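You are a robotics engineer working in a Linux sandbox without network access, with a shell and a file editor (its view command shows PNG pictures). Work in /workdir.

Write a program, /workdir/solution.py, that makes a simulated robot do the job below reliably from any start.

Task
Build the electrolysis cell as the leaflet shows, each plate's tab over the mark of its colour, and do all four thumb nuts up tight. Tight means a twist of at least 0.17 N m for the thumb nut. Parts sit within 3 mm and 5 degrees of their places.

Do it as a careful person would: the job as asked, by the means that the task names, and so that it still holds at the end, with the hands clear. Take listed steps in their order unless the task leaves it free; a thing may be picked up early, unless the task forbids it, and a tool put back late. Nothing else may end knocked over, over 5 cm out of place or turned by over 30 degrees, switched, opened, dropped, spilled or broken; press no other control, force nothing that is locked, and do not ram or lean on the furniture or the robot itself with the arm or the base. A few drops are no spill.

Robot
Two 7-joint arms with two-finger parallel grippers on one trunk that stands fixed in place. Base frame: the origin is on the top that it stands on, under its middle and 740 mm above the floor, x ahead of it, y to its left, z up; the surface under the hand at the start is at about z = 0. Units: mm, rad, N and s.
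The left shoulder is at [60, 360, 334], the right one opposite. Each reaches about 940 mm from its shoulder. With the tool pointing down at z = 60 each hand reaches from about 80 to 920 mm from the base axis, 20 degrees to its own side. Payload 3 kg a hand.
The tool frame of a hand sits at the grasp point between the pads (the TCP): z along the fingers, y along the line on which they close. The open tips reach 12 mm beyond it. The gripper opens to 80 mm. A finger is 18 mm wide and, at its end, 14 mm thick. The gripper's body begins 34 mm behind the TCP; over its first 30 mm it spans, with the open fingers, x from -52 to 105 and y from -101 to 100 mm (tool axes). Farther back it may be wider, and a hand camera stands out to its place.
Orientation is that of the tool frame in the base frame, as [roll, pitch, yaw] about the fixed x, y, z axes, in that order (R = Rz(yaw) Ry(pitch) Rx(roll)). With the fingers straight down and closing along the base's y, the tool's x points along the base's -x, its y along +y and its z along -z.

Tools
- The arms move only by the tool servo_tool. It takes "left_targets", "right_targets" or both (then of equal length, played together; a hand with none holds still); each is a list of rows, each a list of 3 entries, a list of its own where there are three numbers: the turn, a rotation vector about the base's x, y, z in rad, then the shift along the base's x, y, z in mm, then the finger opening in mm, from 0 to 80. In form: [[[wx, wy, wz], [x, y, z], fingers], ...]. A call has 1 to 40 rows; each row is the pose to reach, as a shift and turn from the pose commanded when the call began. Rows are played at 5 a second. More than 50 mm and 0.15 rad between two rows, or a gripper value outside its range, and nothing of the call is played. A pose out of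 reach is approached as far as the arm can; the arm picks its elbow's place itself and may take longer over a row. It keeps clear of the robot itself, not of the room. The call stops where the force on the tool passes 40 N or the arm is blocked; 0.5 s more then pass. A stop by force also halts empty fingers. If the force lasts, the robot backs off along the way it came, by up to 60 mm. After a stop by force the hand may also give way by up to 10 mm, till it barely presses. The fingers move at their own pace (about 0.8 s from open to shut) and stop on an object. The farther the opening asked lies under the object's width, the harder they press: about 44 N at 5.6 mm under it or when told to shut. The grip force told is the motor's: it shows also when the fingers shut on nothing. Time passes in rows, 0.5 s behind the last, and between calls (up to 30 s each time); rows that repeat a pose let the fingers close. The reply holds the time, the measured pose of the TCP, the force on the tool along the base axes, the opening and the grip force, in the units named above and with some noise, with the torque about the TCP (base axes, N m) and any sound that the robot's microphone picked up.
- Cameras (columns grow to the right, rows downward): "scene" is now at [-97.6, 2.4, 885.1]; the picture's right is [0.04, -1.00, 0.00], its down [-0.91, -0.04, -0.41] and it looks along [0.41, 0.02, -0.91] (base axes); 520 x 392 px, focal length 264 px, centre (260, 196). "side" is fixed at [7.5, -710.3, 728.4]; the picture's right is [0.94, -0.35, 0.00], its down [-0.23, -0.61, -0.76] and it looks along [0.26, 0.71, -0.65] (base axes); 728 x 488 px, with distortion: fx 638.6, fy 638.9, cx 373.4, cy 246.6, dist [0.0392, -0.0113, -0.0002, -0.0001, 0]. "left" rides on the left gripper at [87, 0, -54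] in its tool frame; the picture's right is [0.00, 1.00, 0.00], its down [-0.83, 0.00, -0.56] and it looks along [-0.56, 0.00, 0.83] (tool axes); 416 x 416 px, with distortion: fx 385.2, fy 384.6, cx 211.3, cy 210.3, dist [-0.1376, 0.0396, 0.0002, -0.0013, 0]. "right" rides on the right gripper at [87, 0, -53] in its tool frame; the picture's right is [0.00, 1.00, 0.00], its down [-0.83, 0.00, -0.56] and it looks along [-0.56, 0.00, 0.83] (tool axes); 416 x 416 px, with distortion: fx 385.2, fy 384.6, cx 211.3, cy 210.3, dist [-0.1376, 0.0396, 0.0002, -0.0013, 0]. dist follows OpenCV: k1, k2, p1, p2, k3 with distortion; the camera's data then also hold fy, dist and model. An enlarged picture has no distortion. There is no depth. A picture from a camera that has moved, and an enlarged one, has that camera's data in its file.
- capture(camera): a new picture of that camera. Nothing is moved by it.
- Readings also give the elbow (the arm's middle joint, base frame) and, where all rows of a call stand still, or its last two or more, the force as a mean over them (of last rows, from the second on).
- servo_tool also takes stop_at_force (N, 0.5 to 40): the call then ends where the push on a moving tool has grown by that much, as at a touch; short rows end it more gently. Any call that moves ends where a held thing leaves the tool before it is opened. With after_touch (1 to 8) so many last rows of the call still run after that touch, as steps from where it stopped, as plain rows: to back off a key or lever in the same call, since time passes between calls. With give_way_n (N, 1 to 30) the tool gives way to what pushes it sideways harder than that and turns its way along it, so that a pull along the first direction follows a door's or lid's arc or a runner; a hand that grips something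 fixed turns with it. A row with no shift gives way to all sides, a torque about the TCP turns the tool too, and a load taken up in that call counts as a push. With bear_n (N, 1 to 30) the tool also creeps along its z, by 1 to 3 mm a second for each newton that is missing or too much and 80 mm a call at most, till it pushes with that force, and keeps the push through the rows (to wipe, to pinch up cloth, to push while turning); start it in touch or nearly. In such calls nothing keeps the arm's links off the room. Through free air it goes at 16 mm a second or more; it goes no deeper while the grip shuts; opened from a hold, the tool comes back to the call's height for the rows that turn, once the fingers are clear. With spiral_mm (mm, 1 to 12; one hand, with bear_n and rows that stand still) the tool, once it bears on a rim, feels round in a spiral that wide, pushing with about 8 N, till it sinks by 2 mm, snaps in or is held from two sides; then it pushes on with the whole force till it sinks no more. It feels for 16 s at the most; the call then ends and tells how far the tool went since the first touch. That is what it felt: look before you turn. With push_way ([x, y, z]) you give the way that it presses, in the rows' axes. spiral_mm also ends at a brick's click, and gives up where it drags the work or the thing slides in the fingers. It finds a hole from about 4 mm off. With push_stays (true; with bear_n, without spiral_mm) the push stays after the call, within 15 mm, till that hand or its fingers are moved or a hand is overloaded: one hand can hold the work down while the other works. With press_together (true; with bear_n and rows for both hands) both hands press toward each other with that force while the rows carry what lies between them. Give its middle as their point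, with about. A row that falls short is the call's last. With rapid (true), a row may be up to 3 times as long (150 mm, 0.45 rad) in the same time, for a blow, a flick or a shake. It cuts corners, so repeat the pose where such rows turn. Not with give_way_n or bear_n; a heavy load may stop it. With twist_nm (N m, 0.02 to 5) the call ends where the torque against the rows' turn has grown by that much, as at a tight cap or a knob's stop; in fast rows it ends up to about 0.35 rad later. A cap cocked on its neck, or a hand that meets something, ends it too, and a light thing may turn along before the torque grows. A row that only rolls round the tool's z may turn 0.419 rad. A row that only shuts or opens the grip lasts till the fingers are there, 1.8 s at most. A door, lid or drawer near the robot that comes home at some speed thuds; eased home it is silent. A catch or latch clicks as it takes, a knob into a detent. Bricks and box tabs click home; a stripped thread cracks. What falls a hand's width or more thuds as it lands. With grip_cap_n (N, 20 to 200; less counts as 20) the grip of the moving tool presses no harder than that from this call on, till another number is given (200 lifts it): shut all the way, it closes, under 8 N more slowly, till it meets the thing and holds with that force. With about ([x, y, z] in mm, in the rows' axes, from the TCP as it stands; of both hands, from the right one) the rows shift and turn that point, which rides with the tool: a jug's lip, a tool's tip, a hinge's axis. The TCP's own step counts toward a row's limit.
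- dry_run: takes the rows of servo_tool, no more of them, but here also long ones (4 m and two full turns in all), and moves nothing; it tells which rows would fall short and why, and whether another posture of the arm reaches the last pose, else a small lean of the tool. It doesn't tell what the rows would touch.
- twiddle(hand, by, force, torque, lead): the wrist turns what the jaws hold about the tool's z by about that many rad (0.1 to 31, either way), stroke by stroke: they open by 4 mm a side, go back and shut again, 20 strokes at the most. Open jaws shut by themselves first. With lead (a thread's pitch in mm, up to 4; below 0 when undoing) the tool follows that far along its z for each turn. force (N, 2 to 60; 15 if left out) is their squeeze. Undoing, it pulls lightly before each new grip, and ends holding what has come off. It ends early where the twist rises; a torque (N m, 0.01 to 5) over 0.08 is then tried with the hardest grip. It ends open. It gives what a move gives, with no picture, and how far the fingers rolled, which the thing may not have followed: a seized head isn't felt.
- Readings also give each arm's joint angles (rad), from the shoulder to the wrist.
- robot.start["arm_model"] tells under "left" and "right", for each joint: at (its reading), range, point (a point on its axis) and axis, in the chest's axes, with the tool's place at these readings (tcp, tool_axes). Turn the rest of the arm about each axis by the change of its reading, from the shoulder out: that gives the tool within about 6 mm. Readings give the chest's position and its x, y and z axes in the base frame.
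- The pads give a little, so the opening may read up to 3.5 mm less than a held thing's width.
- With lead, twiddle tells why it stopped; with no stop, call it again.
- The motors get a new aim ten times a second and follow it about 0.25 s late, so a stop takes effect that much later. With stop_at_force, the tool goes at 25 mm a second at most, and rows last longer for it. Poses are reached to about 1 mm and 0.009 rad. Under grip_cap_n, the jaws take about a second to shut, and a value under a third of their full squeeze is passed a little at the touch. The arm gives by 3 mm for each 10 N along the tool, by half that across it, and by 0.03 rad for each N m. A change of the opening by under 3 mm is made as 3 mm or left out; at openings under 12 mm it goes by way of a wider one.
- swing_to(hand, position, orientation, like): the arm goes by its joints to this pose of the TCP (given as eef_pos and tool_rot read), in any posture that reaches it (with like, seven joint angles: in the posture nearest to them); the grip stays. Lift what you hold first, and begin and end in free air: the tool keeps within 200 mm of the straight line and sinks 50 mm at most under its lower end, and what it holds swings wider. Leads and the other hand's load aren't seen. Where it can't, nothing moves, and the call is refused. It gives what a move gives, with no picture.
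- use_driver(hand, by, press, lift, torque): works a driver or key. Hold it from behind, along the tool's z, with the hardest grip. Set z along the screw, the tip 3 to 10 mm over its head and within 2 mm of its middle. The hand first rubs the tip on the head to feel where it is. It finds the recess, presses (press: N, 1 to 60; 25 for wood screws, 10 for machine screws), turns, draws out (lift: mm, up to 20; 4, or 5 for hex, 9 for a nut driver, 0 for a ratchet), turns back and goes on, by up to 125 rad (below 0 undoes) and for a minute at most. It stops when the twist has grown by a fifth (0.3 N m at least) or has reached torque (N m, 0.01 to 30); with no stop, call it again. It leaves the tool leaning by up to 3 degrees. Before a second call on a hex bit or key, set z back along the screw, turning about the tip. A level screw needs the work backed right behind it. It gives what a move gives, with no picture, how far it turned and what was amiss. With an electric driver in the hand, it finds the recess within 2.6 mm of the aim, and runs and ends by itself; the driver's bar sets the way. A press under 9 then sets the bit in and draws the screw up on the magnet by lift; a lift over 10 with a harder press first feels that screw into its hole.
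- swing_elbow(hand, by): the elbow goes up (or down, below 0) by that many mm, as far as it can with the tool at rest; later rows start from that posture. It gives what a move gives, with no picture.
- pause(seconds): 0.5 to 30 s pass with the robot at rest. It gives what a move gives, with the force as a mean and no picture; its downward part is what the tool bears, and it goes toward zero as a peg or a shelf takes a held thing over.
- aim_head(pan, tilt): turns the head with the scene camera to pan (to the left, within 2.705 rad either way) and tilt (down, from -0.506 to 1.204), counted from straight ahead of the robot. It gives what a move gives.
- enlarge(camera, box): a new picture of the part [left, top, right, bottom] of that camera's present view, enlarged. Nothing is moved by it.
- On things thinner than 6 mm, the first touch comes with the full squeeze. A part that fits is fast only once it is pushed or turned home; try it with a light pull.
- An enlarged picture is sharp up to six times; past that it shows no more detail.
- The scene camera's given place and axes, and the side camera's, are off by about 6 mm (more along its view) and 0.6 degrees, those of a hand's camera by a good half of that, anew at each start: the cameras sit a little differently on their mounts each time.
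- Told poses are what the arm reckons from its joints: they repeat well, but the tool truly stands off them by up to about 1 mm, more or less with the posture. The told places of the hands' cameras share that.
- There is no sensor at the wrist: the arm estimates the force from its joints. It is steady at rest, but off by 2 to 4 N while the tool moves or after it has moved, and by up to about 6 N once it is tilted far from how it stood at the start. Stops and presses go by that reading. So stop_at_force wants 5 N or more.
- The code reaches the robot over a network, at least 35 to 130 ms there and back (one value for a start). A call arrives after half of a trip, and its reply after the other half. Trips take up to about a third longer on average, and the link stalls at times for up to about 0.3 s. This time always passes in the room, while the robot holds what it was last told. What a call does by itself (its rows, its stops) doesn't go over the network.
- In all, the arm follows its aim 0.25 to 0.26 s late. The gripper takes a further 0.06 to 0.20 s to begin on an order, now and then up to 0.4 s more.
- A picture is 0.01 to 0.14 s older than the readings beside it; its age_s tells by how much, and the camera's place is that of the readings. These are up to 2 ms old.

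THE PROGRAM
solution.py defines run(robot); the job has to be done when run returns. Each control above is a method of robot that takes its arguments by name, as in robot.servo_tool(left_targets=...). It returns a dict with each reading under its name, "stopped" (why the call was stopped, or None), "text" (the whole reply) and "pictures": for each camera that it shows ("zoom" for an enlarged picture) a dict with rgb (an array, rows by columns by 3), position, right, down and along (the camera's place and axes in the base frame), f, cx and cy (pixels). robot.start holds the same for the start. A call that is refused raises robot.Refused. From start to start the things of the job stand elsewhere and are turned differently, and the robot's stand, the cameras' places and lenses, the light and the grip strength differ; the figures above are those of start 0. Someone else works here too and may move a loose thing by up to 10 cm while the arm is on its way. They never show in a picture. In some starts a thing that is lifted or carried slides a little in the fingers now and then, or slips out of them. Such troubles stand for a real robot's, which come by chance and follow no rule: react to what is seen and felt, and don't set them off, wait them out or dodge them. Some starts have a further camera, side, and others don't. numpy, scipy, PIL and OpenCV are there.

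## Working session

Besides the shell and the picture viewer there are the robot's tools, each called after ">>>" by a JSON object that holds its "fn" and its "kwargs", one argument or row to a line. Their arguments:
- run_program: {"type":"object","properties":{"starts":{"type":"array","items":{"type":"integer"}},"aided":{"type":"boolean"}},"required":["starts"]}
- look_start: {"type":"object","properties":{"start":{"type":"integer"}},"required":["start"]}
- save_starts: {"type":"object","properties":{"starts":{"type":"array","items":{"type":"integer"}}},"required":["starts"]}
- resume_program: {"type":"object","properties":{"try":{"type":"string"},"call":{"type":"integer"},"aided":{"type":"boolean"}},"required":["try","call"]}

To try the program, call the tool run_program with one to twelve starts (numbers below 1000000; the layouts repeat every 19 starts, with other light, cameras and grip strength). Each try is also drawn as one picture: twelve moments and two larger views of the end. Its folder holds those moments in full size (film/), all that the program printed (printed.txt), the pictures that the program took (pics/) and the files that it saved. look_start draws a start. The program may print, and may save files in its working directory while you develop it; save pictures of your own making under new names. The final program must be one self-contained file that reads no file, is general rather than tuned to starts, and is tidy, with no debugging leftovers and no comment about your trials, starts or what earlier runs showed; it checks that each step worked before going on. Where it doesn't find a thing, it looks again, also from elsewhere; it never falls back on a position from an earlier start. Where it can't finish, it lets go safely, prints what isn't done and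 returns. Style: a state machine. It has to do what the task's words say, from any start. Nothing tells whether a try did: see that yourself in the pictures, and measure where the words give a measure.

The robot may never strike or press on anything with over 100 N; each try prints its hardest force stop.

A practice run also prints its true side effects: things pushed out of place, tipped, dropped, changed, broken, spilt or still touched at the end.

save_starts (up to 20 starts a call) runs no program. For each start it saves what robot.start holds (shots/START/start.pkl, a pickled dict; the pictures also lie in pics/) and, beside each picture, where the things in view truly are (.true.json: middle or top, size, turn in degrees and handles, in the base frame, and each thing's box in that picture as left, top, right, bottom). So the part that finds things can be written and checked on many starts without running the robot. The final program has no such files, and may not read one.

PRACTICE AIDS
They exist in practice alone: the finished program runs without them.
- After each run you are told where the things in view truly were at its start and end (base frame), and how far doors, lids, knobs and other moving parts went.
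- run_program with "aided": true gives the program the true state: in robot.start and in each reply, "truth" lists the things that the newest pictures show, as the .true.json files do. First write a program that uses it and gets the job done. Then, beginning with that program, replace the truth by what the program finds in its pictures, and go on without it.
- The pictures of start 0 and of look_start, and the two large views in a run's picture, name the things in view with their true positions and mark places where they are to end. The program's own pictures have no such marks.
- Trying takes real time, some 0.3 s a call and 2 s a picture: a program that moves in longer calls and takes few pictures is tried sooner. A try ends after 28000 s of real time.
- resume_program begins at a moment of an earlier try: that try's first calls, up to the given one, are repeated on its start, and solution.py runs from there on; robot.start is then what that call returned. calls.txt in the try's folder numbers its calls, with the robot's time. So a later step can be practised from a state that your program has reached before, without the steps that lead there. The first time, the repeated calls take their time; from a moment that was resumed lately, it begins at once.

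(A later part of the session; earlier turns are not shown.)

```bash
cd /workdir/dev; cat m3_shapes.py
```

```text
# ---------------------------------------------------------------- what the things look like

PLAIN, RED, YELLOW, BLUE, DARK, TINT = range(6)


@dataclass
class Box:
    pose: np.ndarray
    half: np.ndarray

    def at(self, T):
        return Box(T @ self.pose, self.half)

    def grown(self, margin):
        return Box(self.pose, self.half + margin)

    def corners(self):
        return carry(self.pose, np.array(list(itertools.product((-1, 1), repeat=3))) * self.half)

    def wires(self):
        """Points along the twelve edges."""
        lines = []
        for axis, a, b in itertools.product(range(3), (-1, 1), (-1, 1)):
            steps = np.linspace(-1, 1, 2 + int(self.half[axis] / 1.5))
            lines.append(np.roll(np.c_[steps, a + 0 * steps, b + 0 * steps], axis, 1))
        return carry(self.pose, np.concatenate(lines) * self.half)


def box(x, y, z):
    """The box over these three ranges."""
    ranges = np.array([x, y, z], float)
    return Box(pose(ranges.mean(1)), abs(ranges[:, 1] - ranges[:, 0]) / 2)


def crossings(starts, ways, solid):
    """Where lines enter and leave a box, in units of their ways."""
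    starts = (starts - solid.pose[:3, 3]) @ solid.pose[:3, :3]
    ways = ways @ solid.pose[:3, :3] + 1e-9
    a, b = (-solid.half - starts) / ways, (solid.half - starts) / ways
    return np.minimum(a, b).max(-1), np.maximum(a, b).min(-1)


def hidden(eye, points, boxes):
    """Which points lie behind one of the boxes."""
    behind = np.zeros(len(points), bool)
    for solid in boxes:
        enter, leave = crossings(eye, points - eye, solid)
        behind |= (enter < leave) & (enter < 1) & (leave > 0)
    return behind


@dataclass
class Hold:
    """A portion of a part that the fingers can close on along its y."""
    solid: Box
    bite: float                 # how far the fingertips reach past its top
    offsets: tuple = (0,)       # the places along its x
    cost: float = 0.0


ALONG_THE_SIDES = (0, -8, 8, -17, 17, -27, 27)


class Shape:
    """A thing's edges, colours, bulk and holds in its own frame."""

    def __init__(self, name, turns=2, squeeze=30, fixture=False):
        self.name, self.turns, self.squeeze, self.fixture = name, turns, squeeze, fixture
        self.holds = []
        self.boxes, self.covers = [], []    # its bulk, and what of it hides its own edges
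        self.rims = np.zeros((0, 7))    # x, y, lowest z, highest z, outward x, outward y, colour
        self.posts = np.zeros((0, 8))   # a point on a cylinder's axis, the axis, radius, colour
        self.spots = np.zeros((0, 4))   # a point and its colour; a negative one is absent there

    def rim(self, xy, outward, z, colour):
        count = len(xy)
        rows = np.c_[xy, np.tile(z, (count, 1)), np.broadcast_to(outward, (count, 2)), np.full(count, colour)]
        self.rims = np.r_[self.rims, rows]

    def spot(self, xs, ys, z, colour):
        self.spots = np.r_[self.spots, [(x, y, z, colour) for x in xs for y in ys]]

    def slab(self, x, y, z, colour=PLAIN, spacing=4.5, solid=True):
        corners = np.array([(x[0], y[0]), (x[1], y[0]), (x[1], y[1]), (x[0], y[1])], float)
        for a, b in zip(corners, np.roll(corners, -1, 0)):
            length = np.linalg.norm(b - a)
            along = (b - a) / length
            steps = np.linspace(2, length - 2, max(1, round(length / spacing)))
            self.rim(a + steps[:, None] * along, (along[1], -along[0]), z, colour)
        if solid:
            self.boxes.append(box(x, y, z))

    def circle(self, x, y, radius, z, colour=PLAIN, count=12, hole=True):
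        angles = np.arange(count) * math.tau / count
        ring = np.c_[np.cos(angles), np.sin(angles)]
        self.rim((x, y) + radius * ring, -ring if hole else ring, z, colour)

    def ring_of_spots(self, radius, z, colour, count=8):
        for angle in np.arange(count) * math.tau / count:
            self.spot([radius * math.cos(angle)], [radius * math.sin(angle)], z, colour)

    def post(self, a, b, radius, count, colour=PLAIN):
        axis = np.subtract(b, a) / math.dist(a, b)
        self.posts = np.r_[self.posts, [(*p, *axis, radius, colour) for p in np.linspace(a, b, count)]]

    def with_parts(self, things, outlined):
        """This shape with things that lie level on it; only those of the outlined shapes add their edges."""
        whole = copy.deepcopy(self)
        for part, seat in ((thing.shape, thing.pose) for thing in things):
            whole.covers += [solid.grown(-0.5) for solid in part.bulk(seat)]
            if part in outlined:
                R, shift, rims, posts = seat[:3, :3], seat[:3, 3], part.rims, part.posts
                whole.rims = np.r_[whole.rims, np.c_[rims[:, :2] @ R[:2, :2].T + shift[:2], rims[:, 2:4] + shift[2],
                                                     rims[:, 4:6] @ R[:2, :2].T, rims[:, 6]]]
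                whole.posts = np.r_[whole.posts, np.c_[carry(seat, posts[:, :3]), posts[:, 3:6] @ R.T, posts[:, 6:]]]
        return whole

    def without_colours(self):
        plain = copy.copy(self)
        plain.spots = np.zeros((0, 4))
        return plain

    def squashed(self, shares):
        """This shape as it looks when it is shorter by these shares along its x and y."""
        small = copy.deepcopy(self)
        for points in (small.rims, small.spots):
            points[:, :2] *= 1 - shares
        return small

    @property
    def half(self):
        """The half sizes of its main body."""
        return abs(self.boxes[0].corners()).max(0)

    def bulk(self, T):
        return [solid.at(T) for solid in self.boxes]

    def edges(self, eye):
        """The edges that show from the eye: points, tangents, outward ways, colours and weights."""
        rims, posts = self.rims, self.posts
        near, far = (rims[:, 3], rims[:, 2]) if eye[2] > 0 else (rims[:, 2], rims[:, 3])
        sight = eye - np.c_[rims[:, :2], near]
        facing = (sight[:, :2] * rims[:, 4:6]).sum(1)
        crease = facing * abs(near - far) > 0.007 * (sight ** 2).sum(1)
        outward = np.c_[rims[:, 4:6], 0 * near]
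        tangent = np.cross((0, 0, 1), outward)
        side = np.cross(posts[:, 3:6], eye - posts[:, :3])
        side /= np.linalg.norm(side, axis=1, keepdims=True)
        groups = [(np.c_[rims[:, :2], np.where(facing > 0, far, near)], tangent, outward, rims[:, 6], 1 + 0 * near),
                  (np.c_[rims[:, :2], near][crease], tangent[crease], outward[crease],
                   np.full(crease.sum(), PLAIN), np.full(crease.sum(), 0.4))]
        groups += [(posts[:, :3] + s * posts[:, 6:7] * side, posts[:, 3:6], s * side, posts[:, 7], np.ones(len(posts)))
                   for s in (-1, 1)]
        columns = [np.concatenate(column) for column in zip(*groups)]
        shown = ~hidden(eye, columns[0], self.covers)
        return [column[shown] for column in columns]


PIN_X, ROD_X, ROD_Y = 37.0, 26.0, 40.0
PLATE_TOP, STACK_FOOT, PIN_TOP, ROD_TOP, NUT_SEAT = 12.0, 30.0, 60.0, 80.0, 79.5
RODS = [(ROD_X, ROD_Y), (-ROD_X, -ROD_Y), (ROD_X, -ROD_Y), (-ROD_X, ROD_Y)]
SLOTS = [(-95, -65), (0, -75), (95, -75), (-95, 75), (0, 75)]


def sheet_shape(name, thickness, colour=PLAIN, tab=None):
    shape, z = Shape(name, 1 if tab else 2, squeeze=20), (-thickness / 2, thickness / 2)
    shape.slab((-46, 46), (-28, 28), z, colour)
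    shape.holds.append(Hold(shape.boxes[0], 10, ALONG_THE_SIDES))
    for x in (-PIN_X, PIN_X):
        shape.circle(x, 0, 3.6, (z[1], z[1]), count=8)
    if colour != PLAIN:
        shape.spot((-40, -27, 27, 40), (-22, -10, 10, 22), z[1], colour)
        shape.spot((-13, 0, 13), (-23.5, 23.5), z[1], colour)
    if tab:
        shape.slab((46, 70), (-8, 8), z, tab, spacing=3)
        shape.spot((50, 54, 58, 62, 66), (-4, 0, 4), z[1], tab)
        shape.spot((38, 50, 58, 66, 77), (-15, 15), z[1], -tab)
        shape.spot((-20, 0, 20, 40, 77), (0,), z[1], -tab)
        shape.ring_of_spots(12, z[1], -YELLOW)
    return shape


def gasket_shape():
    shape = sheet_shape("gasket", 3, RED)
    shape.circle(0, 0, 19, (-1.5, 1.5), RED, count=28)
    shape.ring_of_spots(12, 1.5, -RED)
    shape.spot((-54, 54), (-20, 0, 20), 1.5, -RED)
    shape.spot((-30, 0, 30), (-35, 35), 1.5, -RED)
    wall = box((-9, 9), (17, 46), (-1.5, 1.5))      # between its window and its end
    shape.holds += [Hold(wall.at(flat(0, 0, 0, s * math.pi / 2)), 6.5, cost=1.5) for s in (-1, 1)]
    return shape


def membrane_shape():
    shape = sheet_shape("membrane frame", 4)
    shape.circle(0, 0, 19, (1.2, 1.2), YELLOW, count=28, hole=False)
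    for radius, colour in ((7, YELLOW), (15, YELLOW), (24, -YELLOW)):
        shape.ring_of_spots(radius, 2, colour)
    return shape


def block_shape():
    shape = Shape("top block")
    shape.slab((-46, 46), (-28, 28), (-9, 9))
    shape.holds.append(Hold(shape.boxes[0], 16, ALONG_THE_SIDES))
    for s in (-1, 1):
        shape.circle(s * PIN_X, 0, 3.6, (9, 9), count=8)
        shape.post((s * 52, s * 17, 0), (s * 59, s * 17, 0), 3.0, 4)
        shape.boxes.append(box((s * 46, s * 61), (s * 13, s * 21), (-4, 4)))
    shape.spot((-40, -20, 0, 20, 40), (-21, 0, 21), 9, TINT)
    shape.spot((-40, -20, 0, 20, 40), (-37, 37), 0, -TINT)
    shape.spot((-55, 55), (-17, 0, 17), 0, -TINT)
    return shape


def bar_shape():
    shape = Shape("clamp bar")
    shape.slab((-50, 50), (-8, 8), (-4, 4), BLUE, spacing=3.5)
    faces = box((-50, 50), (-4, 4), (-8, 8)).at(pose(turn=(math.pi / 2, 0, 0)))
    shape.holds += [Hold(shape.boxes[0], 7, ALONG_THE_SIDES), Hold(faces, 5, cost=1.0)]
    for x in (-ROD_Y, ROD_Y):
        shape.circle(x, 0, 3.6, (4, 4), count=8)
    shape.spot((-46, -32, -20, -7, 7, 20, 32, 46), (-4.5, 4.5), 4, BLUE)
    shape.spot((-42, -21, 0, 21, 42), (-17, 17), 0, -BLUE)
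    shape.spot((-59, 59), (-3, 3), 0, -BLUE)
    return shape


def nut_shape():
    """A knurled wheel on a collar."""
    shape = Shape("thumb nut", turns=0)
    shape.circle(0, 0, 11.9, (-2.5, 7.5), YELLOW, count=32, hole=False)
    shape.circle(0, 0, 6.5, (-7.5, -7.5), YELLOW, count=12, hole=False)
    shape.circle(0, 0, 3.2, (7.5, 7.5), count=12)
    shape.post((0, 0, -1), (0, 0, 6), 12.1, 3, YELLOW)
    shape.post((0, 0, -6), (0, 0, -4), 6.5, 2, YELLOW)
    shape.ring_of_spots(7.5, 5, YELLOW)
    shape.ring_of_spots(19, 2, -YELLOW)
    for yaw in np.arange(4) * math.pi / 4:
        shape.boxes += [box((-r, r), (-0.41 * r, 0.41 * r), z).at(flat(0, 0, 0, yaw))
                        for r, z in ((11, (-2.5, 7.5)), (6, (-7.5, -2.5)))]
    shape.covers = [solid.grown(-0.4) for solid in shape.boxes[::2]]
    across = box((-5, 5), (-12, 12), (-2.5, 7.5))
    shape.holds = [Hold(across.at(flat(0, 0, 0, n * math.pi / 12)), 12.5) for n in range(12)]
    return shape


def cell_shape():
    shape = Shape("cell base", turns=1, fixture=True)
    shape.slab((-79.3, 79.3), (-59.3, 59.3), (0, PLATE_TOP), spacing=12)
    for x, colour in (((53.15, 76.85), BLUE), ((-76.85, -53.15), RED)):
        shape.slab(x, (-12.85, 36.85), (12.2, 12.2), colour, spacing=2.5, solid=False)
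        shape.spot(np.linspace(*x, 5)[1:-1], (-8, 0, 8, 16), 12.2, colour)
        shape.spot(np.linspace(*x, 5)[1:-1], (-21, 45), 12.2, -colour)
    shape.covers = [box((-46, 46), (-28, 28), (PLATE_TOP, STACK_FOOT))]
    shape.boxes += shape.covers
    for s in (-1, 1):
        shape.boxes.append(box((s * 46, s * 61), (s * 13, s * 21), (17, 25)))
        shape.boxes.append(box((s * PIN_X - 2.5, s * PIN_X + 2.5), (-2.5, 2.5), (STACK_FOOT, PIN_TOP)))
    for x, y in RODS:
        shape.post((x, y, 20), (x, y, 68), 2.9, 8)
        shape.post((x, y, 73.5), (x, y, 78.5), 2.9, 4)
        shape.circle(x, y, 2.4, (ROD_TOP, ROD_TOP), count=10, hole=False)
        shape.boxes.append(box((x - 2.7, x + 2.7), (y - 2.7, y + 2.7), (PLATE_TOP, ROD_TOP)))
    return shape


def tray_shape(name, half_x, half_y):
    shape = Shape(name, turns=1, fixture=True)
    shape.slab((-half_x, half_x), (-half_y, half_y), (0, 4), spacing=8)
    for inset, colour in ((8, TINT), (-10, -TINT)):
        x, y = half_x - inset, half_y - inset
        shape.spot(np.linspace(-x, x, 7), (-y, y), 4, colour)
        shape.spot((-x, x), np.linspace(-y, y, 7), 4, colour)
    return shape


def sheet_tray_shape():
    shape = tray_shape("sheet tray", 135, 135)
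    for (x, y), side in itertools.product(SLOTS, (-27.5, 27.5)):
        shape.slab((x - 20, x + 20), (y + side - 3, y + side + 3), (4, 18), spacing=8)
    return shape


def bar_tray_shape():
    shape = tray_shape("bar tray", 80, 110)
    for x in (-52, -8):
        shape.slab((x - 3, x + 3), (-60, 60), (4, 14), spacing=8)
    shape.boxes += [box((53.5, 58.5), (y - 2.5, y + 2.5), (4, 16)) for y in (-75, -25, 25, 75)]
    return shape


def leaflet_shape():
    """The leaning board: its frame lies on the middle of its foot, with x toward the wall."""
    shape = Shape("leaflet", turns=1, fixture=True)
    side, slope = LEAFLET_WIDTH / 2, math.atan2(LEAFLET_HEIGHT, LEAFLET_LEAN)
    shape.post((0, 5 - side, 2), (0, side - 5, 2), 0, 30)
    for y in (-side, side):
        shape.post((4, y, 7), (LEAFLET_LEAN - 4, y, LEAFLET_HEIGHT - 3), 0, 20)
    board = box((0, math.hypot(LEAFLET_LEAN, LEAFLET_HEIGHT)), (-side, side), (-2, 2))
    shape.boxes = [board.at(pose(turn=(0, -slope, 0)))]
    return shape


GASKET, MEMBRANE, BLOCK, BAR, NUT = gasket_shape(), membrane_shape(), block_shape(), bar_shape(), nut_shape()
ANODE, CATHODE = sheet_shape("anode plate", 3, DARK, RED), sheet_shape("cathode plate", 3, tab=BLUE)
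CELL, SHEET_TRAY, BAR_TRAY, LEAFLET = cell_shape(), sheet_tray_shape(), bar_tray_shape(), leaflet_shape()
```

```bash
cd /workdir/dev; cat m4_sight.py
```

```text
# ---------------------------------------------------------------- seeing

WAYS = 8
UNKNOWN = 0.4
FREE = (50, 50, 20, 0.6, 0.6, 0.6)
STANDING = (50, 50, 4, 0.004, 0.004, 0.6)
LEVEL = (50, 50, 0.1, 0.001, 0.001, 0.6)
SQUASH = 0.06       # how much narrower a gasket may be between the fingers


def ramp(value, low, high):
    return np.clip((value - low) / (high - low), 0, 1)


def colours(rgb):
    """How well each pixel fits each colour, in the order PLAIN, RED, YELLOW, BLUE, DARK, TINT."""
    light = np.log(np.maximum(rgb, 0) + 10)
    a, b = light[..., 0] - light[..., 1], light[..., 1] - light[..., 2]
    return np.stack([0 * a, ramp(a - 0.4 * np.maximum(b, 0), 0.2, 0.5), ramp(b - abs(a), 0.06, 0.26),
                     ramp(-a - b, 0.4, 0.8), ramp(-light.max(-1), -4.4, -3.95), ramp(-a - b, -0.01, 0.11)], -1)


class Camera:
    """What is learnt about a camera: how it sits on its mount, and how it shows the table's grey."""

    def __init__(self):
        self.mount, self.grey = np.eye(4), None


def told_pose(picture):
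    T = pose(picture["position"])
    T[:3, :3] = Rotation.from_matrix(np.array([picture[axis] for axis in ("right", "down", "along")]).T).as_matrix()
    return T


class View:
    """Pictures from one place, joined into one without distortion or colour cast."""

    def __init__(self, camera, pictures, blocks=(), focal=None, told=None):
        first = pictures[0]
        self.camera, self.blocks, self.focal = camera, list(blocks), focal or first["f"]
        self.told = told_pose(first) if told is None else told
        spans = [(np.array([(0, 0), p["rgb"].shape[1::-1]]) - (p["cx"], p["cy"])) * self.focal / p["f"] for p in pictures]
        margin = 10 if "dist" in first else 0
        self.centre = margin - np.min(spans, (0, 1)) - 0.5
        size = tuple(int(n) for n in np.max(spans, (0, 1)) + self.centre + margin + 1)
        wanted = np.array([[self.focal, 0, self.centre[0]], [0, self.focal, self.centre[1]], [0, 0, 1]])
        total, weights = 0, 0
        for p in pictures:
            lens = np.array([[p["f"], 0, p["cx"] - 0.5], [0, p.get("fy", p["f"]), p["cy"] - 0.5], [0, 0, 1]])
            u, v = cv2.initUndistortRectifyMap(lens, np.array(p.get("dist", np.zeros(5)), float), None, wanted,
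                                               size, cv2.CV_32FC1)
            rows, columns = p["rgb"].shape[:2]
            weight = np.clip(np.minimum.reduce([u, v, columns - 1 - u, rows - 1 - v]), 0, 40)[..., None]
            total += weight * cv2.remap(p["rgb"].astype(np.float32), u, v, cv2.INTER_CUBIC, None, cv2.BORDER_REPLICATE)
            weights += weight
        self.known = np.pad(weights[1:-1, 1:-1, 0] > 1.5, 1)
        rgb = cv2.GaussianBlur(total / np.maximum(weights, 1e-3), (0, 0), 0.6)
        if camera.grey is None:
            pixels = rgb[::3, ::3][self.known[::3, ::3]]
            camera.grey = np.median(pixels[pixels.sum(1) > np.percentile(pixels.sum(1), 40)], 0)
        self.rgb = rgb * np.float32(160 / camera.grey)
        self.grain = 0.8 + float(np.median(np.linalg.norm(self.rgb[2::3, ::3] - self.rgb[:-2:3, ::3], axis=2)))
        self.layers = {}

    @property
    def pose(self):
        return self.told @ self.camera.mount

    @property
    def eye(self):
        return self.pose[:3, 3]

    def without(self, blocks):
        """The same view, blind where these boxes are."""
        view = copy.copy(self)
        view.blocks, view.layers = self.blocks + list(blocks), {}
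        return view

    def project(self, points):
        T = self.pose
        seen = (points - T[:3, 3]) @ T[:3, :3]
        return seen[..., :2] / np.maximum(seen[..., 2:], 1.0) * self.focal + self.centre

    def shows(self, points, blocks=()):
        column, row = np.round(self.project(points)).astype(int).T
        rows, columns = self.known.shape
        inside = self.known[np.clip(row, 0, rows - 1), np.clip(column, 0, columns - 1)]
        return inside & ~hidden(self.eye, points, self.blocks + list(blocks))

    def maps(self, shrink):
        """The picture, shrunk, as layers: edges by their way, then colours, then their absence."""
        if shrink not in self.layers:
            rows, columns = np.array(self.known.shape) // shrink
            small, known = (cv2.resize(np.float32(image[:rows * shrink, :columns * shrink]), (columns, rows),
                                       interpolation=cv2.INTER_AREA) for image in (self.rgb, self.known))
            light = np.log(np.maximum(small, 0) + 25)
            dx, dy = cv2.Sobel(light, -1, 1, 0, scale=0.125), cv2.Sobel(light, -1, 0, 1, scale=0.125)
            straight, slanted = (cv2.GaussianBlur(t.sum(2), (0, 0), 0.7) for t in (dx * dx - dy * dy, 2 * dx * dy))
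            layers = []
            for angle in np.arange(WAYS) * math.tau / WAYS:
                edge = np.sqrt(np.maximum(0, straight * math.cos(angle) + slanted * math.sin(angle) -
                                          0.5 * np.hypot(straight, slanted)))
                layers.append(edge / (edge + 0.015))
            tints = list(np.moveaxis(colours(small), -1, 0))
            layers = np.array(layers + tints + [1 - tint for tint in tints], np.float32)
            pixels = (np.stack(np.meshgrid(range(columns), range(rows)), -1) + 0.5) * shrink - 0.5
            far = carry(self.pose, 2000 * np.dstack([(pixels - self.centre) / self.focal, np.ones((rows, columns))]))
            blind = (known < 1) | hidden(self.eye, far.reshape(-1, 3), self.blocks).reshape(rows, columns)
            blind[[0, -1]] = blind[:, [0, -1]] = True
            layers[:, cv2.dilate(np.uint8(blind), None) > 0] = UNKNOWN
            self.layers[shrink] = layers
        return self.layers[shrink]


def grid(centre, reach, step):
    """Points on a level grid around the centre."""
    reach = np.broadcast_to(reach, 2)
    x, y = np.meshgrid(*(np.arange(-(r // step), r // step + 1) * step for r in reach))
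    return np.c_[x.ravel(), y.ravel(), np.zeros(x.size)] + centre


def scan(shape, view, turned, places, cell=2.5):
    """How well the shape, turned like this, fits the view at each of the places."""
    middle = places.mean(0)
    shrink = max(1, round(cell * view.focal / np.linalg.norm(middle - view.eye)))
    layers = view.maps(shrink)
    R, camera = turned[:3, :3], view.pose
    points, tangents, _, _, weights = shape.edges((view.eye - middle) @ R)
    picked = np.flatnonzero(weights == 1)
    picked = picked[::max(1, len(picked) // 40)]
    points, tangents = points[picked] @ R.T, tangents[picked] @ R.T
    along = view.project(middle + points + tangents) - view.project(middle + points)
    layer = np.round(np.arctan2(along[:, 0], -along[:, 1]) * WAYS / math.pi).astype(int) % WAYS
    colour = shape.spots[:, 3].astype(int)
    layer = np.r_[layer, WAYS + np.where(colour > 0, colour, TINT + 1 - colour)]
    shares = np.r_[np.full(len(points), 1 / len(points)), np.full(len(colour), 1 / max(1, len(colour)))]
    offsets = np.float32(np.r_[points, shape.spots[:, :3] @ R.T] @ camera[:3, :3])
    origins = np.float32((places - camera[:3, 3]) @ camera[:3, :3])
    scale = np.float32(view.focal / shrink) / np.maximum(origins[:, None, 2] + offsets[:, 2], 1)
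    column, row = (np.clip((origins[:, None, k] + offsets[:, k]) * scale + float(view.centre[k] + 0.5) / shrink,
                           0, layers.shape[2 - k] - 1).astype(np.int32) for k in (0, 1))
    return layers[layer, row, column] @ np.float32(shares / shares.sum())


def match(shape, T, view, reach, blocks=()):
    """Finds the shape's edges within reach pixels: points, their normals, offsets, weights, qualities."""
    points, tangents, outward, colour, weights = shape.edges(carry(inverse(T), view.eye))
    shown = view.shows(carry(T, points), blocks)
    if not shown.any():
        return np.zeros((0, 3)), np.zeros((0, 2)), np.zeros(0), np.zeros(0), np.zeros(0)
    points, tangents, outward, colour, weights = (a[shown] for a in (points, tangents, outward, colour, weights))
    at = view.project(carry(T, points))
    along = view.project(carry(T, points + tangents)) - at
    length = np.linalg.norm(along, axis=1, keepdims=True) + 1e-9
    normal = along[:, ::-1] * (1, -1) / length
    normal *= np.where(((view.project(carry(T, points + outward)) - at) * normal).sum(1) < 0, -1, 1)[:, None]
    steps = np.arange(-2 * math.ceil(reach) - 5, 2 * math.ceil(reach) + 6) / 2
    profile = 0
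    for k in (-1, -0.5, 0, 0.5, 1):
        line = at + k * along * np.clip(1.0, 1.2 / length, 3 / length)
        samples = np.float32(line[:, None] + steps[:, None] * normal[:, None])
        profile += cv2.remap(view.rgb, samples[..., 0], samples[..., 1], cv2.INTER_LINEAR) / 5
    step = np.linalg.norm(profile[:, 2:] - profile[:, :-2], axis=2)
    before, here, after = step[:, 3:-5], step[:, 4:-4], step[:, 5:-3]
    tint = np.take_along_axis(colours(profile), colour.astype(int)[:, None, None], 2)[..., 0]
    gate = np.where(colour[:, None] == PLAIN, 1, 0.3 + 0.7 * ramp(tint[:, :-10] - tint[:, 10:], 0, 0.5))
    quality = ((here >= before) & (here > after)) * gate * here ** 2 / (here ** 2 + view.grain ** 2)
    steps = steps[5:-5]
    best = (quality * here ** 0.3 * np.exp(-0.7 * (steps / reach) ** 2)).argmax(1)
    before, here, after, quality = (a[np.arange(len(best)), best] for a in (before, here, after, quality))
    offset = steps[best] + np.clip(0.25 * (before - after) / np.minimum(before - 2 * here + after, -1e-6), -0.5, 0.5)
    return points, normal, offset, weights, quality


def twist_between(A, B):
    step = inverse(A) @ B
    return np.r_[step[:3, 3], turn_of(step)]


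def fit(shape, start, views, slack=FREE, reach=6.0, blocks=(), calibrate=False):
    """The pose near start that lays the shape's edges on those in the views, and how well it does.

    slack: how far it may stray from start, along and about its own axes. With calibrate, the
    camera's place on its mount is fitted too.
    """
    T, camera = start.copy(), views[0].camera
    stiffness = 1 / np.r_[slack, (4, 4, 4, 0.015, 0.015, 0.015)] ** 2
    count = 12 if calibrate else 6
    for share in (1, 0.8, 0.55, 0.35, 0.2, 0.1, 0, 0):
        rows, misses, trusts, spreads = [], [], [], []
        for view in views:
            pixels = max(1.5, share * reach * view.focal / np.linalg.norm(view.eye - T[:3, 3]))
            points, normal, offset, weights, quality = match(shape, T, view, pixels, blocks)
            relative = inverse(view.pose) @ T
            seen = carry(relative, points)
            pull = np.c_[normal, -(normal * seen[:, :2]).sum(1) / seen[:, 2]] * view.focal / seen[:, 2:]
            own = pull @ relative[:3, :3]
            rows.append(np.c_[own, np.cross(points, own), -pull, -np.cross(seen, pull)][:, :count])
            misses.append(offset)
            trusts.append(weights * quality)
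            spreads.append(np.full(len(offset), 0.35 * pixels))
        rows, misses, trusts, spreads = (np.concatenate(a) for a in (rows, misses, trusts, spreads))
        strayed = np.r_[twist_between(start, T), twist_between(np.eye(4), camera.mount)]
        change = np.zeros(count)
        for _ in range(4):
            weighted = rows.T * trusts / (spreads ** 2 + (misses - rows @ change) ** 2) / 3
            change = np.linalg.solve(weighted @ rows + np.diag(stiffness[:count]),
                                     weighted @ misses - (stiffness * strayed)[:count])
        T = T @ pose(change[:3], change[3:6])
        if calibrate:
            camera.mount = camera.mount @ pose(change[6:9], change[9:])
    return T, agreement(shape, T, views, blocks)


def agreement(shape, T, views, blocks=()):
    """From 0 to 1: how well the views bear out the shape's edges and colours at this pose."""
    edges, spots = np.array([0.0, 12.0]), np.array([1.0, 3.0])
    for view in views:
        _, _, offset, weights, quality = match(shape, T, view, 2.0, blocks)
        edges += (weights * quality / (1 + offset ** 4)).sum(), weights.sum()
        points = carry(T, shape.spots[:, :3])
        shown = view.shows(points, blocks)
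        column, row = np.round(view.project(points[shown])).astype(int).T
        colour = shape.spots[shown, 3].astype(int)
        tint = colours(view.rgb[row, column])[np.arange(len(colour)), abs(colour)]
        spots += np.where(colour > 0, tint, 1 - tint).sum(), len(colour)
    return edges[0] / edges[1] * (ramp(spots[0] / spots[1], 0.2, 0.8) if len(shape.spots) else 1)


class NutCloseUp:
    """A view's surroundings of a place, as cues to how a nut lies there: brass, a dark bore, a smooth face."""
    SIZE, SCALE, PLAY = 104, 2.0, 14     # pixels, pixels to a mm, pixels
    RING = np.array([(math.cos(a), math.sin(a), 0) for a in np.arange(24) * math.tau / 24])

    def __init__(self, view, place):
        self.view, self.place = view, place
        self.depth = (place - view.eye) @ view.pose[:3, 2]
        self.zoom = self.SCALE * self.depth / view.focal
        self.corner = view.project(place) - self.SIZE / 2 / self.zoom
        pixels = np.float32(np.stack(np.meshgrid(range(self.SIZE), range(self.SIZE)), -1) / self.zoom + self.corner)
        rgb = cv2.remap(view.rgb, pixels, None, cv2.INTER_LINEAR)
        shown = view.shows(self.places_at(pixels.reshape(-1, 2))).reshape(self.SIZE, self.SIZE)
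        light = np.log(np.maximum(rgb, 0) + 6)
        brass = ramp(light[..., :2].mean(2) - light[..., 2] - 0.5 * abs(light[..., 0] - light[..., 1] - 0.2), 0.25, 0.55)
        brass, light = np.maximum(brass, colours(rgb)[..., YELLOW]), light[..., 1]
        around = cv2.medianBlur(np.uint8(40 * light), 25) / 40
        bore = cv2.morphologyEx(ramp(around - light, 0.1, 0.6), cv2.MORPH_OPEN, np.ones((4, 4)))
        slope = np.hypot(cv2.Sobel(light, -1, 1, 0, scale=0.125), cv2.Sobel(light, -1, 0, 1, scale=0.125))
        cues = (np.maximum(brass, 0.5 * bore) - 0.5, 2 * (bore - 0.3), 0.5 * (0.3 - ramp(slope, 0.015, 0.06)))
        self.cues = np.float32(np.dstack(cues) * shown[..., None])

    def places_at(self, pixels):
        view = self.view
        return carry(view.pose, self.depth * np.c_[(pixels - view.centre) / view.focal, np.ones(len(pixels))])

    def drawing(self, T):
        """Where the cues should show for a nut at T."""
        def fill(layer, shade, *rings):
            points = np.concatenate([radius * self.RING + (0, 0, z) for radius, z in rings])
            outline = cv2.convexHull(np.int32((self.view.project(carry(T, points)) - self.corner) * self.zoom * 16))
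            cv2.fillConvexPoly(layer, outline, shade, cv2.LINE_AA, 4)

        body, bore, face = layers = np.zeros((3, self.SIZE, self.SIZE), np.uint8)
        fill(body, 255, (11.2, -2.5), (11.2, 7.2))
        fill(body, 255, (6.1, -2.5), (6.1, -7.2))
        height = carry(inverse(T), self.view.eye)[2]
        if height > 7.5:
            fill(face, 255, (9.5, 7.5))
            fill(face, 0, (4.7, 7.5))
        if abs(height) > 7.5:
            fill(bore, 255, (2.8, math.copysign(7.5, height)))
        return np.float32(np.dstack(layers)) / 255

    def likeness(self, T):
        return float((self.drawing(T) * self.cues).sum())

    def shifted(self, turned):
        """The nut, turned like this and moved across the view to where it fits best, and its likeness."""
        inner = slice(self.PLAY, -self.PLAY)
        scores = cv2.matchTemplate(self.cues, self.drawing(moved(turned, self.place))[inner, inner], cv2.TM_CCORR)
        _, best, _, at = cv2.minMaxLoc(scores)
        pixel = self.corner + (np.array([at]) - self.PLAY + self.SIZE / 2) / self.zoom
        return moved(turned, self.places_at(pixel)[0]), best


def nut_pose(view, guess, turns, doubt):
    """The pose and score of the nut near the guess, turned as guessed or about like one of the turns."""
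    close_up, slack = NutCloseUp(view, guess[:3, 3]), (doubt, doubt, doubt, 0.03, 0.03, 0.01)
    likeliest = sorted(map(close_up.shifted, turns), key=lambda found: -found[1])[:4]
    starts = [guess] + [moved(T, (T[:3, 3] - view.eye) * k * doubt / close_up.depth) for T, _ in likeliest for k in (-1, 0, 1)]
    T, _ = max((fit(NUT, start, [view], slack, 2.0) for start in starts),
               key=lambda found: close_up.likeness(found[0]) + 600 * found[1])
    return fit(NUT, T, [view], slack, 1.0)


def attitudes(shape):
    """The ways in which a thing may lie: flat first, then leaning."""
    if shape is NUT:
        leans = itertools.product(np.arange(24) * math.tau / 24, (0.35, 0.84, math.pi / 2))
        return [pose(), DOWN] + [flat(0, 0, 0, yaw) @ pose(turn=(lean, 0, 0)) for yaw, lean in leans]
    if shape is BAR:
        turns = [(0, 0.2, 0), (0, -0.2, 0), (0.6, 0, 0), (-0.6, 0, 0), (math.pi / 2, 0, 0)]
    elif shape.fixture:
        turns = []
    else:
        turns = [(0.42, 0, 0), (-0.42, 0, 0), (0, 0.3, 0), (0, -0.3, 0)]
    return [pose()] + [pose(turn=turn) for turn in turns]


def yaws_of(shape, around, spread, step):
    if not shape.turns:
        return np.array([around])
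    count = int(min(spread, math.pi / shape.turns) / step)
    return around + np.arange(-count, count + 1) * step


def locate(shape, views, guess, reach, spread, heights=None):
    """The best pose within reach of the guess, turned from it by no more than spread, and its score."""
    places = np.concatenate([grid((*guess[:2, 3], z), reach, 3.0 if reach < 40 else 4.0)
                             for z in heights or [guess[2, 3]]])
    if shape is NUT:
        scores = sum(scan(shape, view, pose(), places) for view in views)
        return nut_pose(views[0], pose(places[scores.argmax()]), attitudes(shape), 9)
    slack = STANDING if shape.fixture else FREE
    fits = []
    for lean in attitudes(shape):
        yaws = yaws_of(shape, yaw_of(guess), spread, 0.03 if shape.fixture else 0.1)
        turns = [flat(0, 0, 0, yaw) @ lean for yaw in yaws]
        scores = np.array([sum(scan(shape, view, turned, places) for view in views) for turned in turns])
        turn, place = np.unravel_index(scores.argmax(), scores.shape)
        fits.append(fit(shape, moved(turns[turn], places[place]), views, slack))
    T, _ = max(fits, key=lambda found: found[1] - 0.02 * (1 - found[0][2, 2]) - 0.03 * tilt_of(found[0]))
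    return fit(shape, T, views, slack, reach=2.0)


def search(shape, view, places, count, spread=math.pi):
    """Poses and scores of the likeliest things of this shape among the places, the best first."""
    yaws = yaws_of(shape, 0.0, spread, 0.2 if spread > 1 else 0.04)
    strips = np.array_split(places, 1 + len(places) // 2500)
    scores = np.array([np.concatenate([scan(shape, view, flat(0, 0, 0, yaw), strip, 3.5) for strip in strips])
                       for yaw in yaws])
    best, found = scores.max(0), []
    for _ in range(count):
        place = best.argmax()
        found.append(locate(shape, [view], flat(*places[place], yaws[scores[:, place].argmax()]), 12, min(0.3, spread / 4)))
        best[np.linalg.norm(places - places[place], axis=1) < 22] = 0
    found.sort(key=lambda entry: -entry[1])
    return [entry for n, entry in enumerate(found) if all(apart(entry[0], T)[0] > 12 for T, _ in found[:n])]


def best_fit(shape, starts, views, slack, reach, blocks=()):
    """The best of the fits from several starting poses."""
    T, _ = max((fit(shape, start, views, slack, reach, blocks) for start in starts), key=lambda found: found[1])
    return fit(shape, T, views, slack, 1.0, blocks)


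def part_in_fingers(shape, view, tool, held):
    """The pose and score of a part that was at held in the tool's frame, and may have slid or swung since."""
    closing = abs(held[1, :3])
    looks = [shape] + [shape.squashed(SQUASH * closing[:2] ** 2)] * (shape is GASKET)
    slack = (*(3 - 2 * closing), *(0.04 + 0.06 * closing))
    starts = [tool @ pose((x, 0, z)) @ held for x in (-6, -3, 0, 3, 6) for z in (-3, 0, 3)]
    found = max((best_fit(look, starts, [view], slack, 2.5) for look in looks),
                key=lambda entry: entry[1] - 0.05 * min(4, apart(entry[0], tool @ held)[0]))
    if found[1] < 0.42:
        starts = [tool @ pose((0, 0, 4), (0, n / 10, 0)) @ pose((0, 0, -4)) @ held for n in range(-9, 10)]
        swung = best_fit(shape, starts, [view], slack, 2.5)
        found = swung if swung[1] > found[1] + 0.12 else found
    if found[1] < 0.3:
        found = max(found, locate(shape, [view], tool @ held, 24, 0.2), key=lambda entry: entry[1])
    return found


def nut_in_fingers(view, tool, held):
    """The same for a nut, which may have turned about the line on which the fingers close."""
    upright = moved(tool, -tool[:3, 3]) @ DOWN
    return nut_pose(view, tool @ held, [upright @ pose(turn=(0, n * math.tau / 60, 0)) for n in range(60)], 2)
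```

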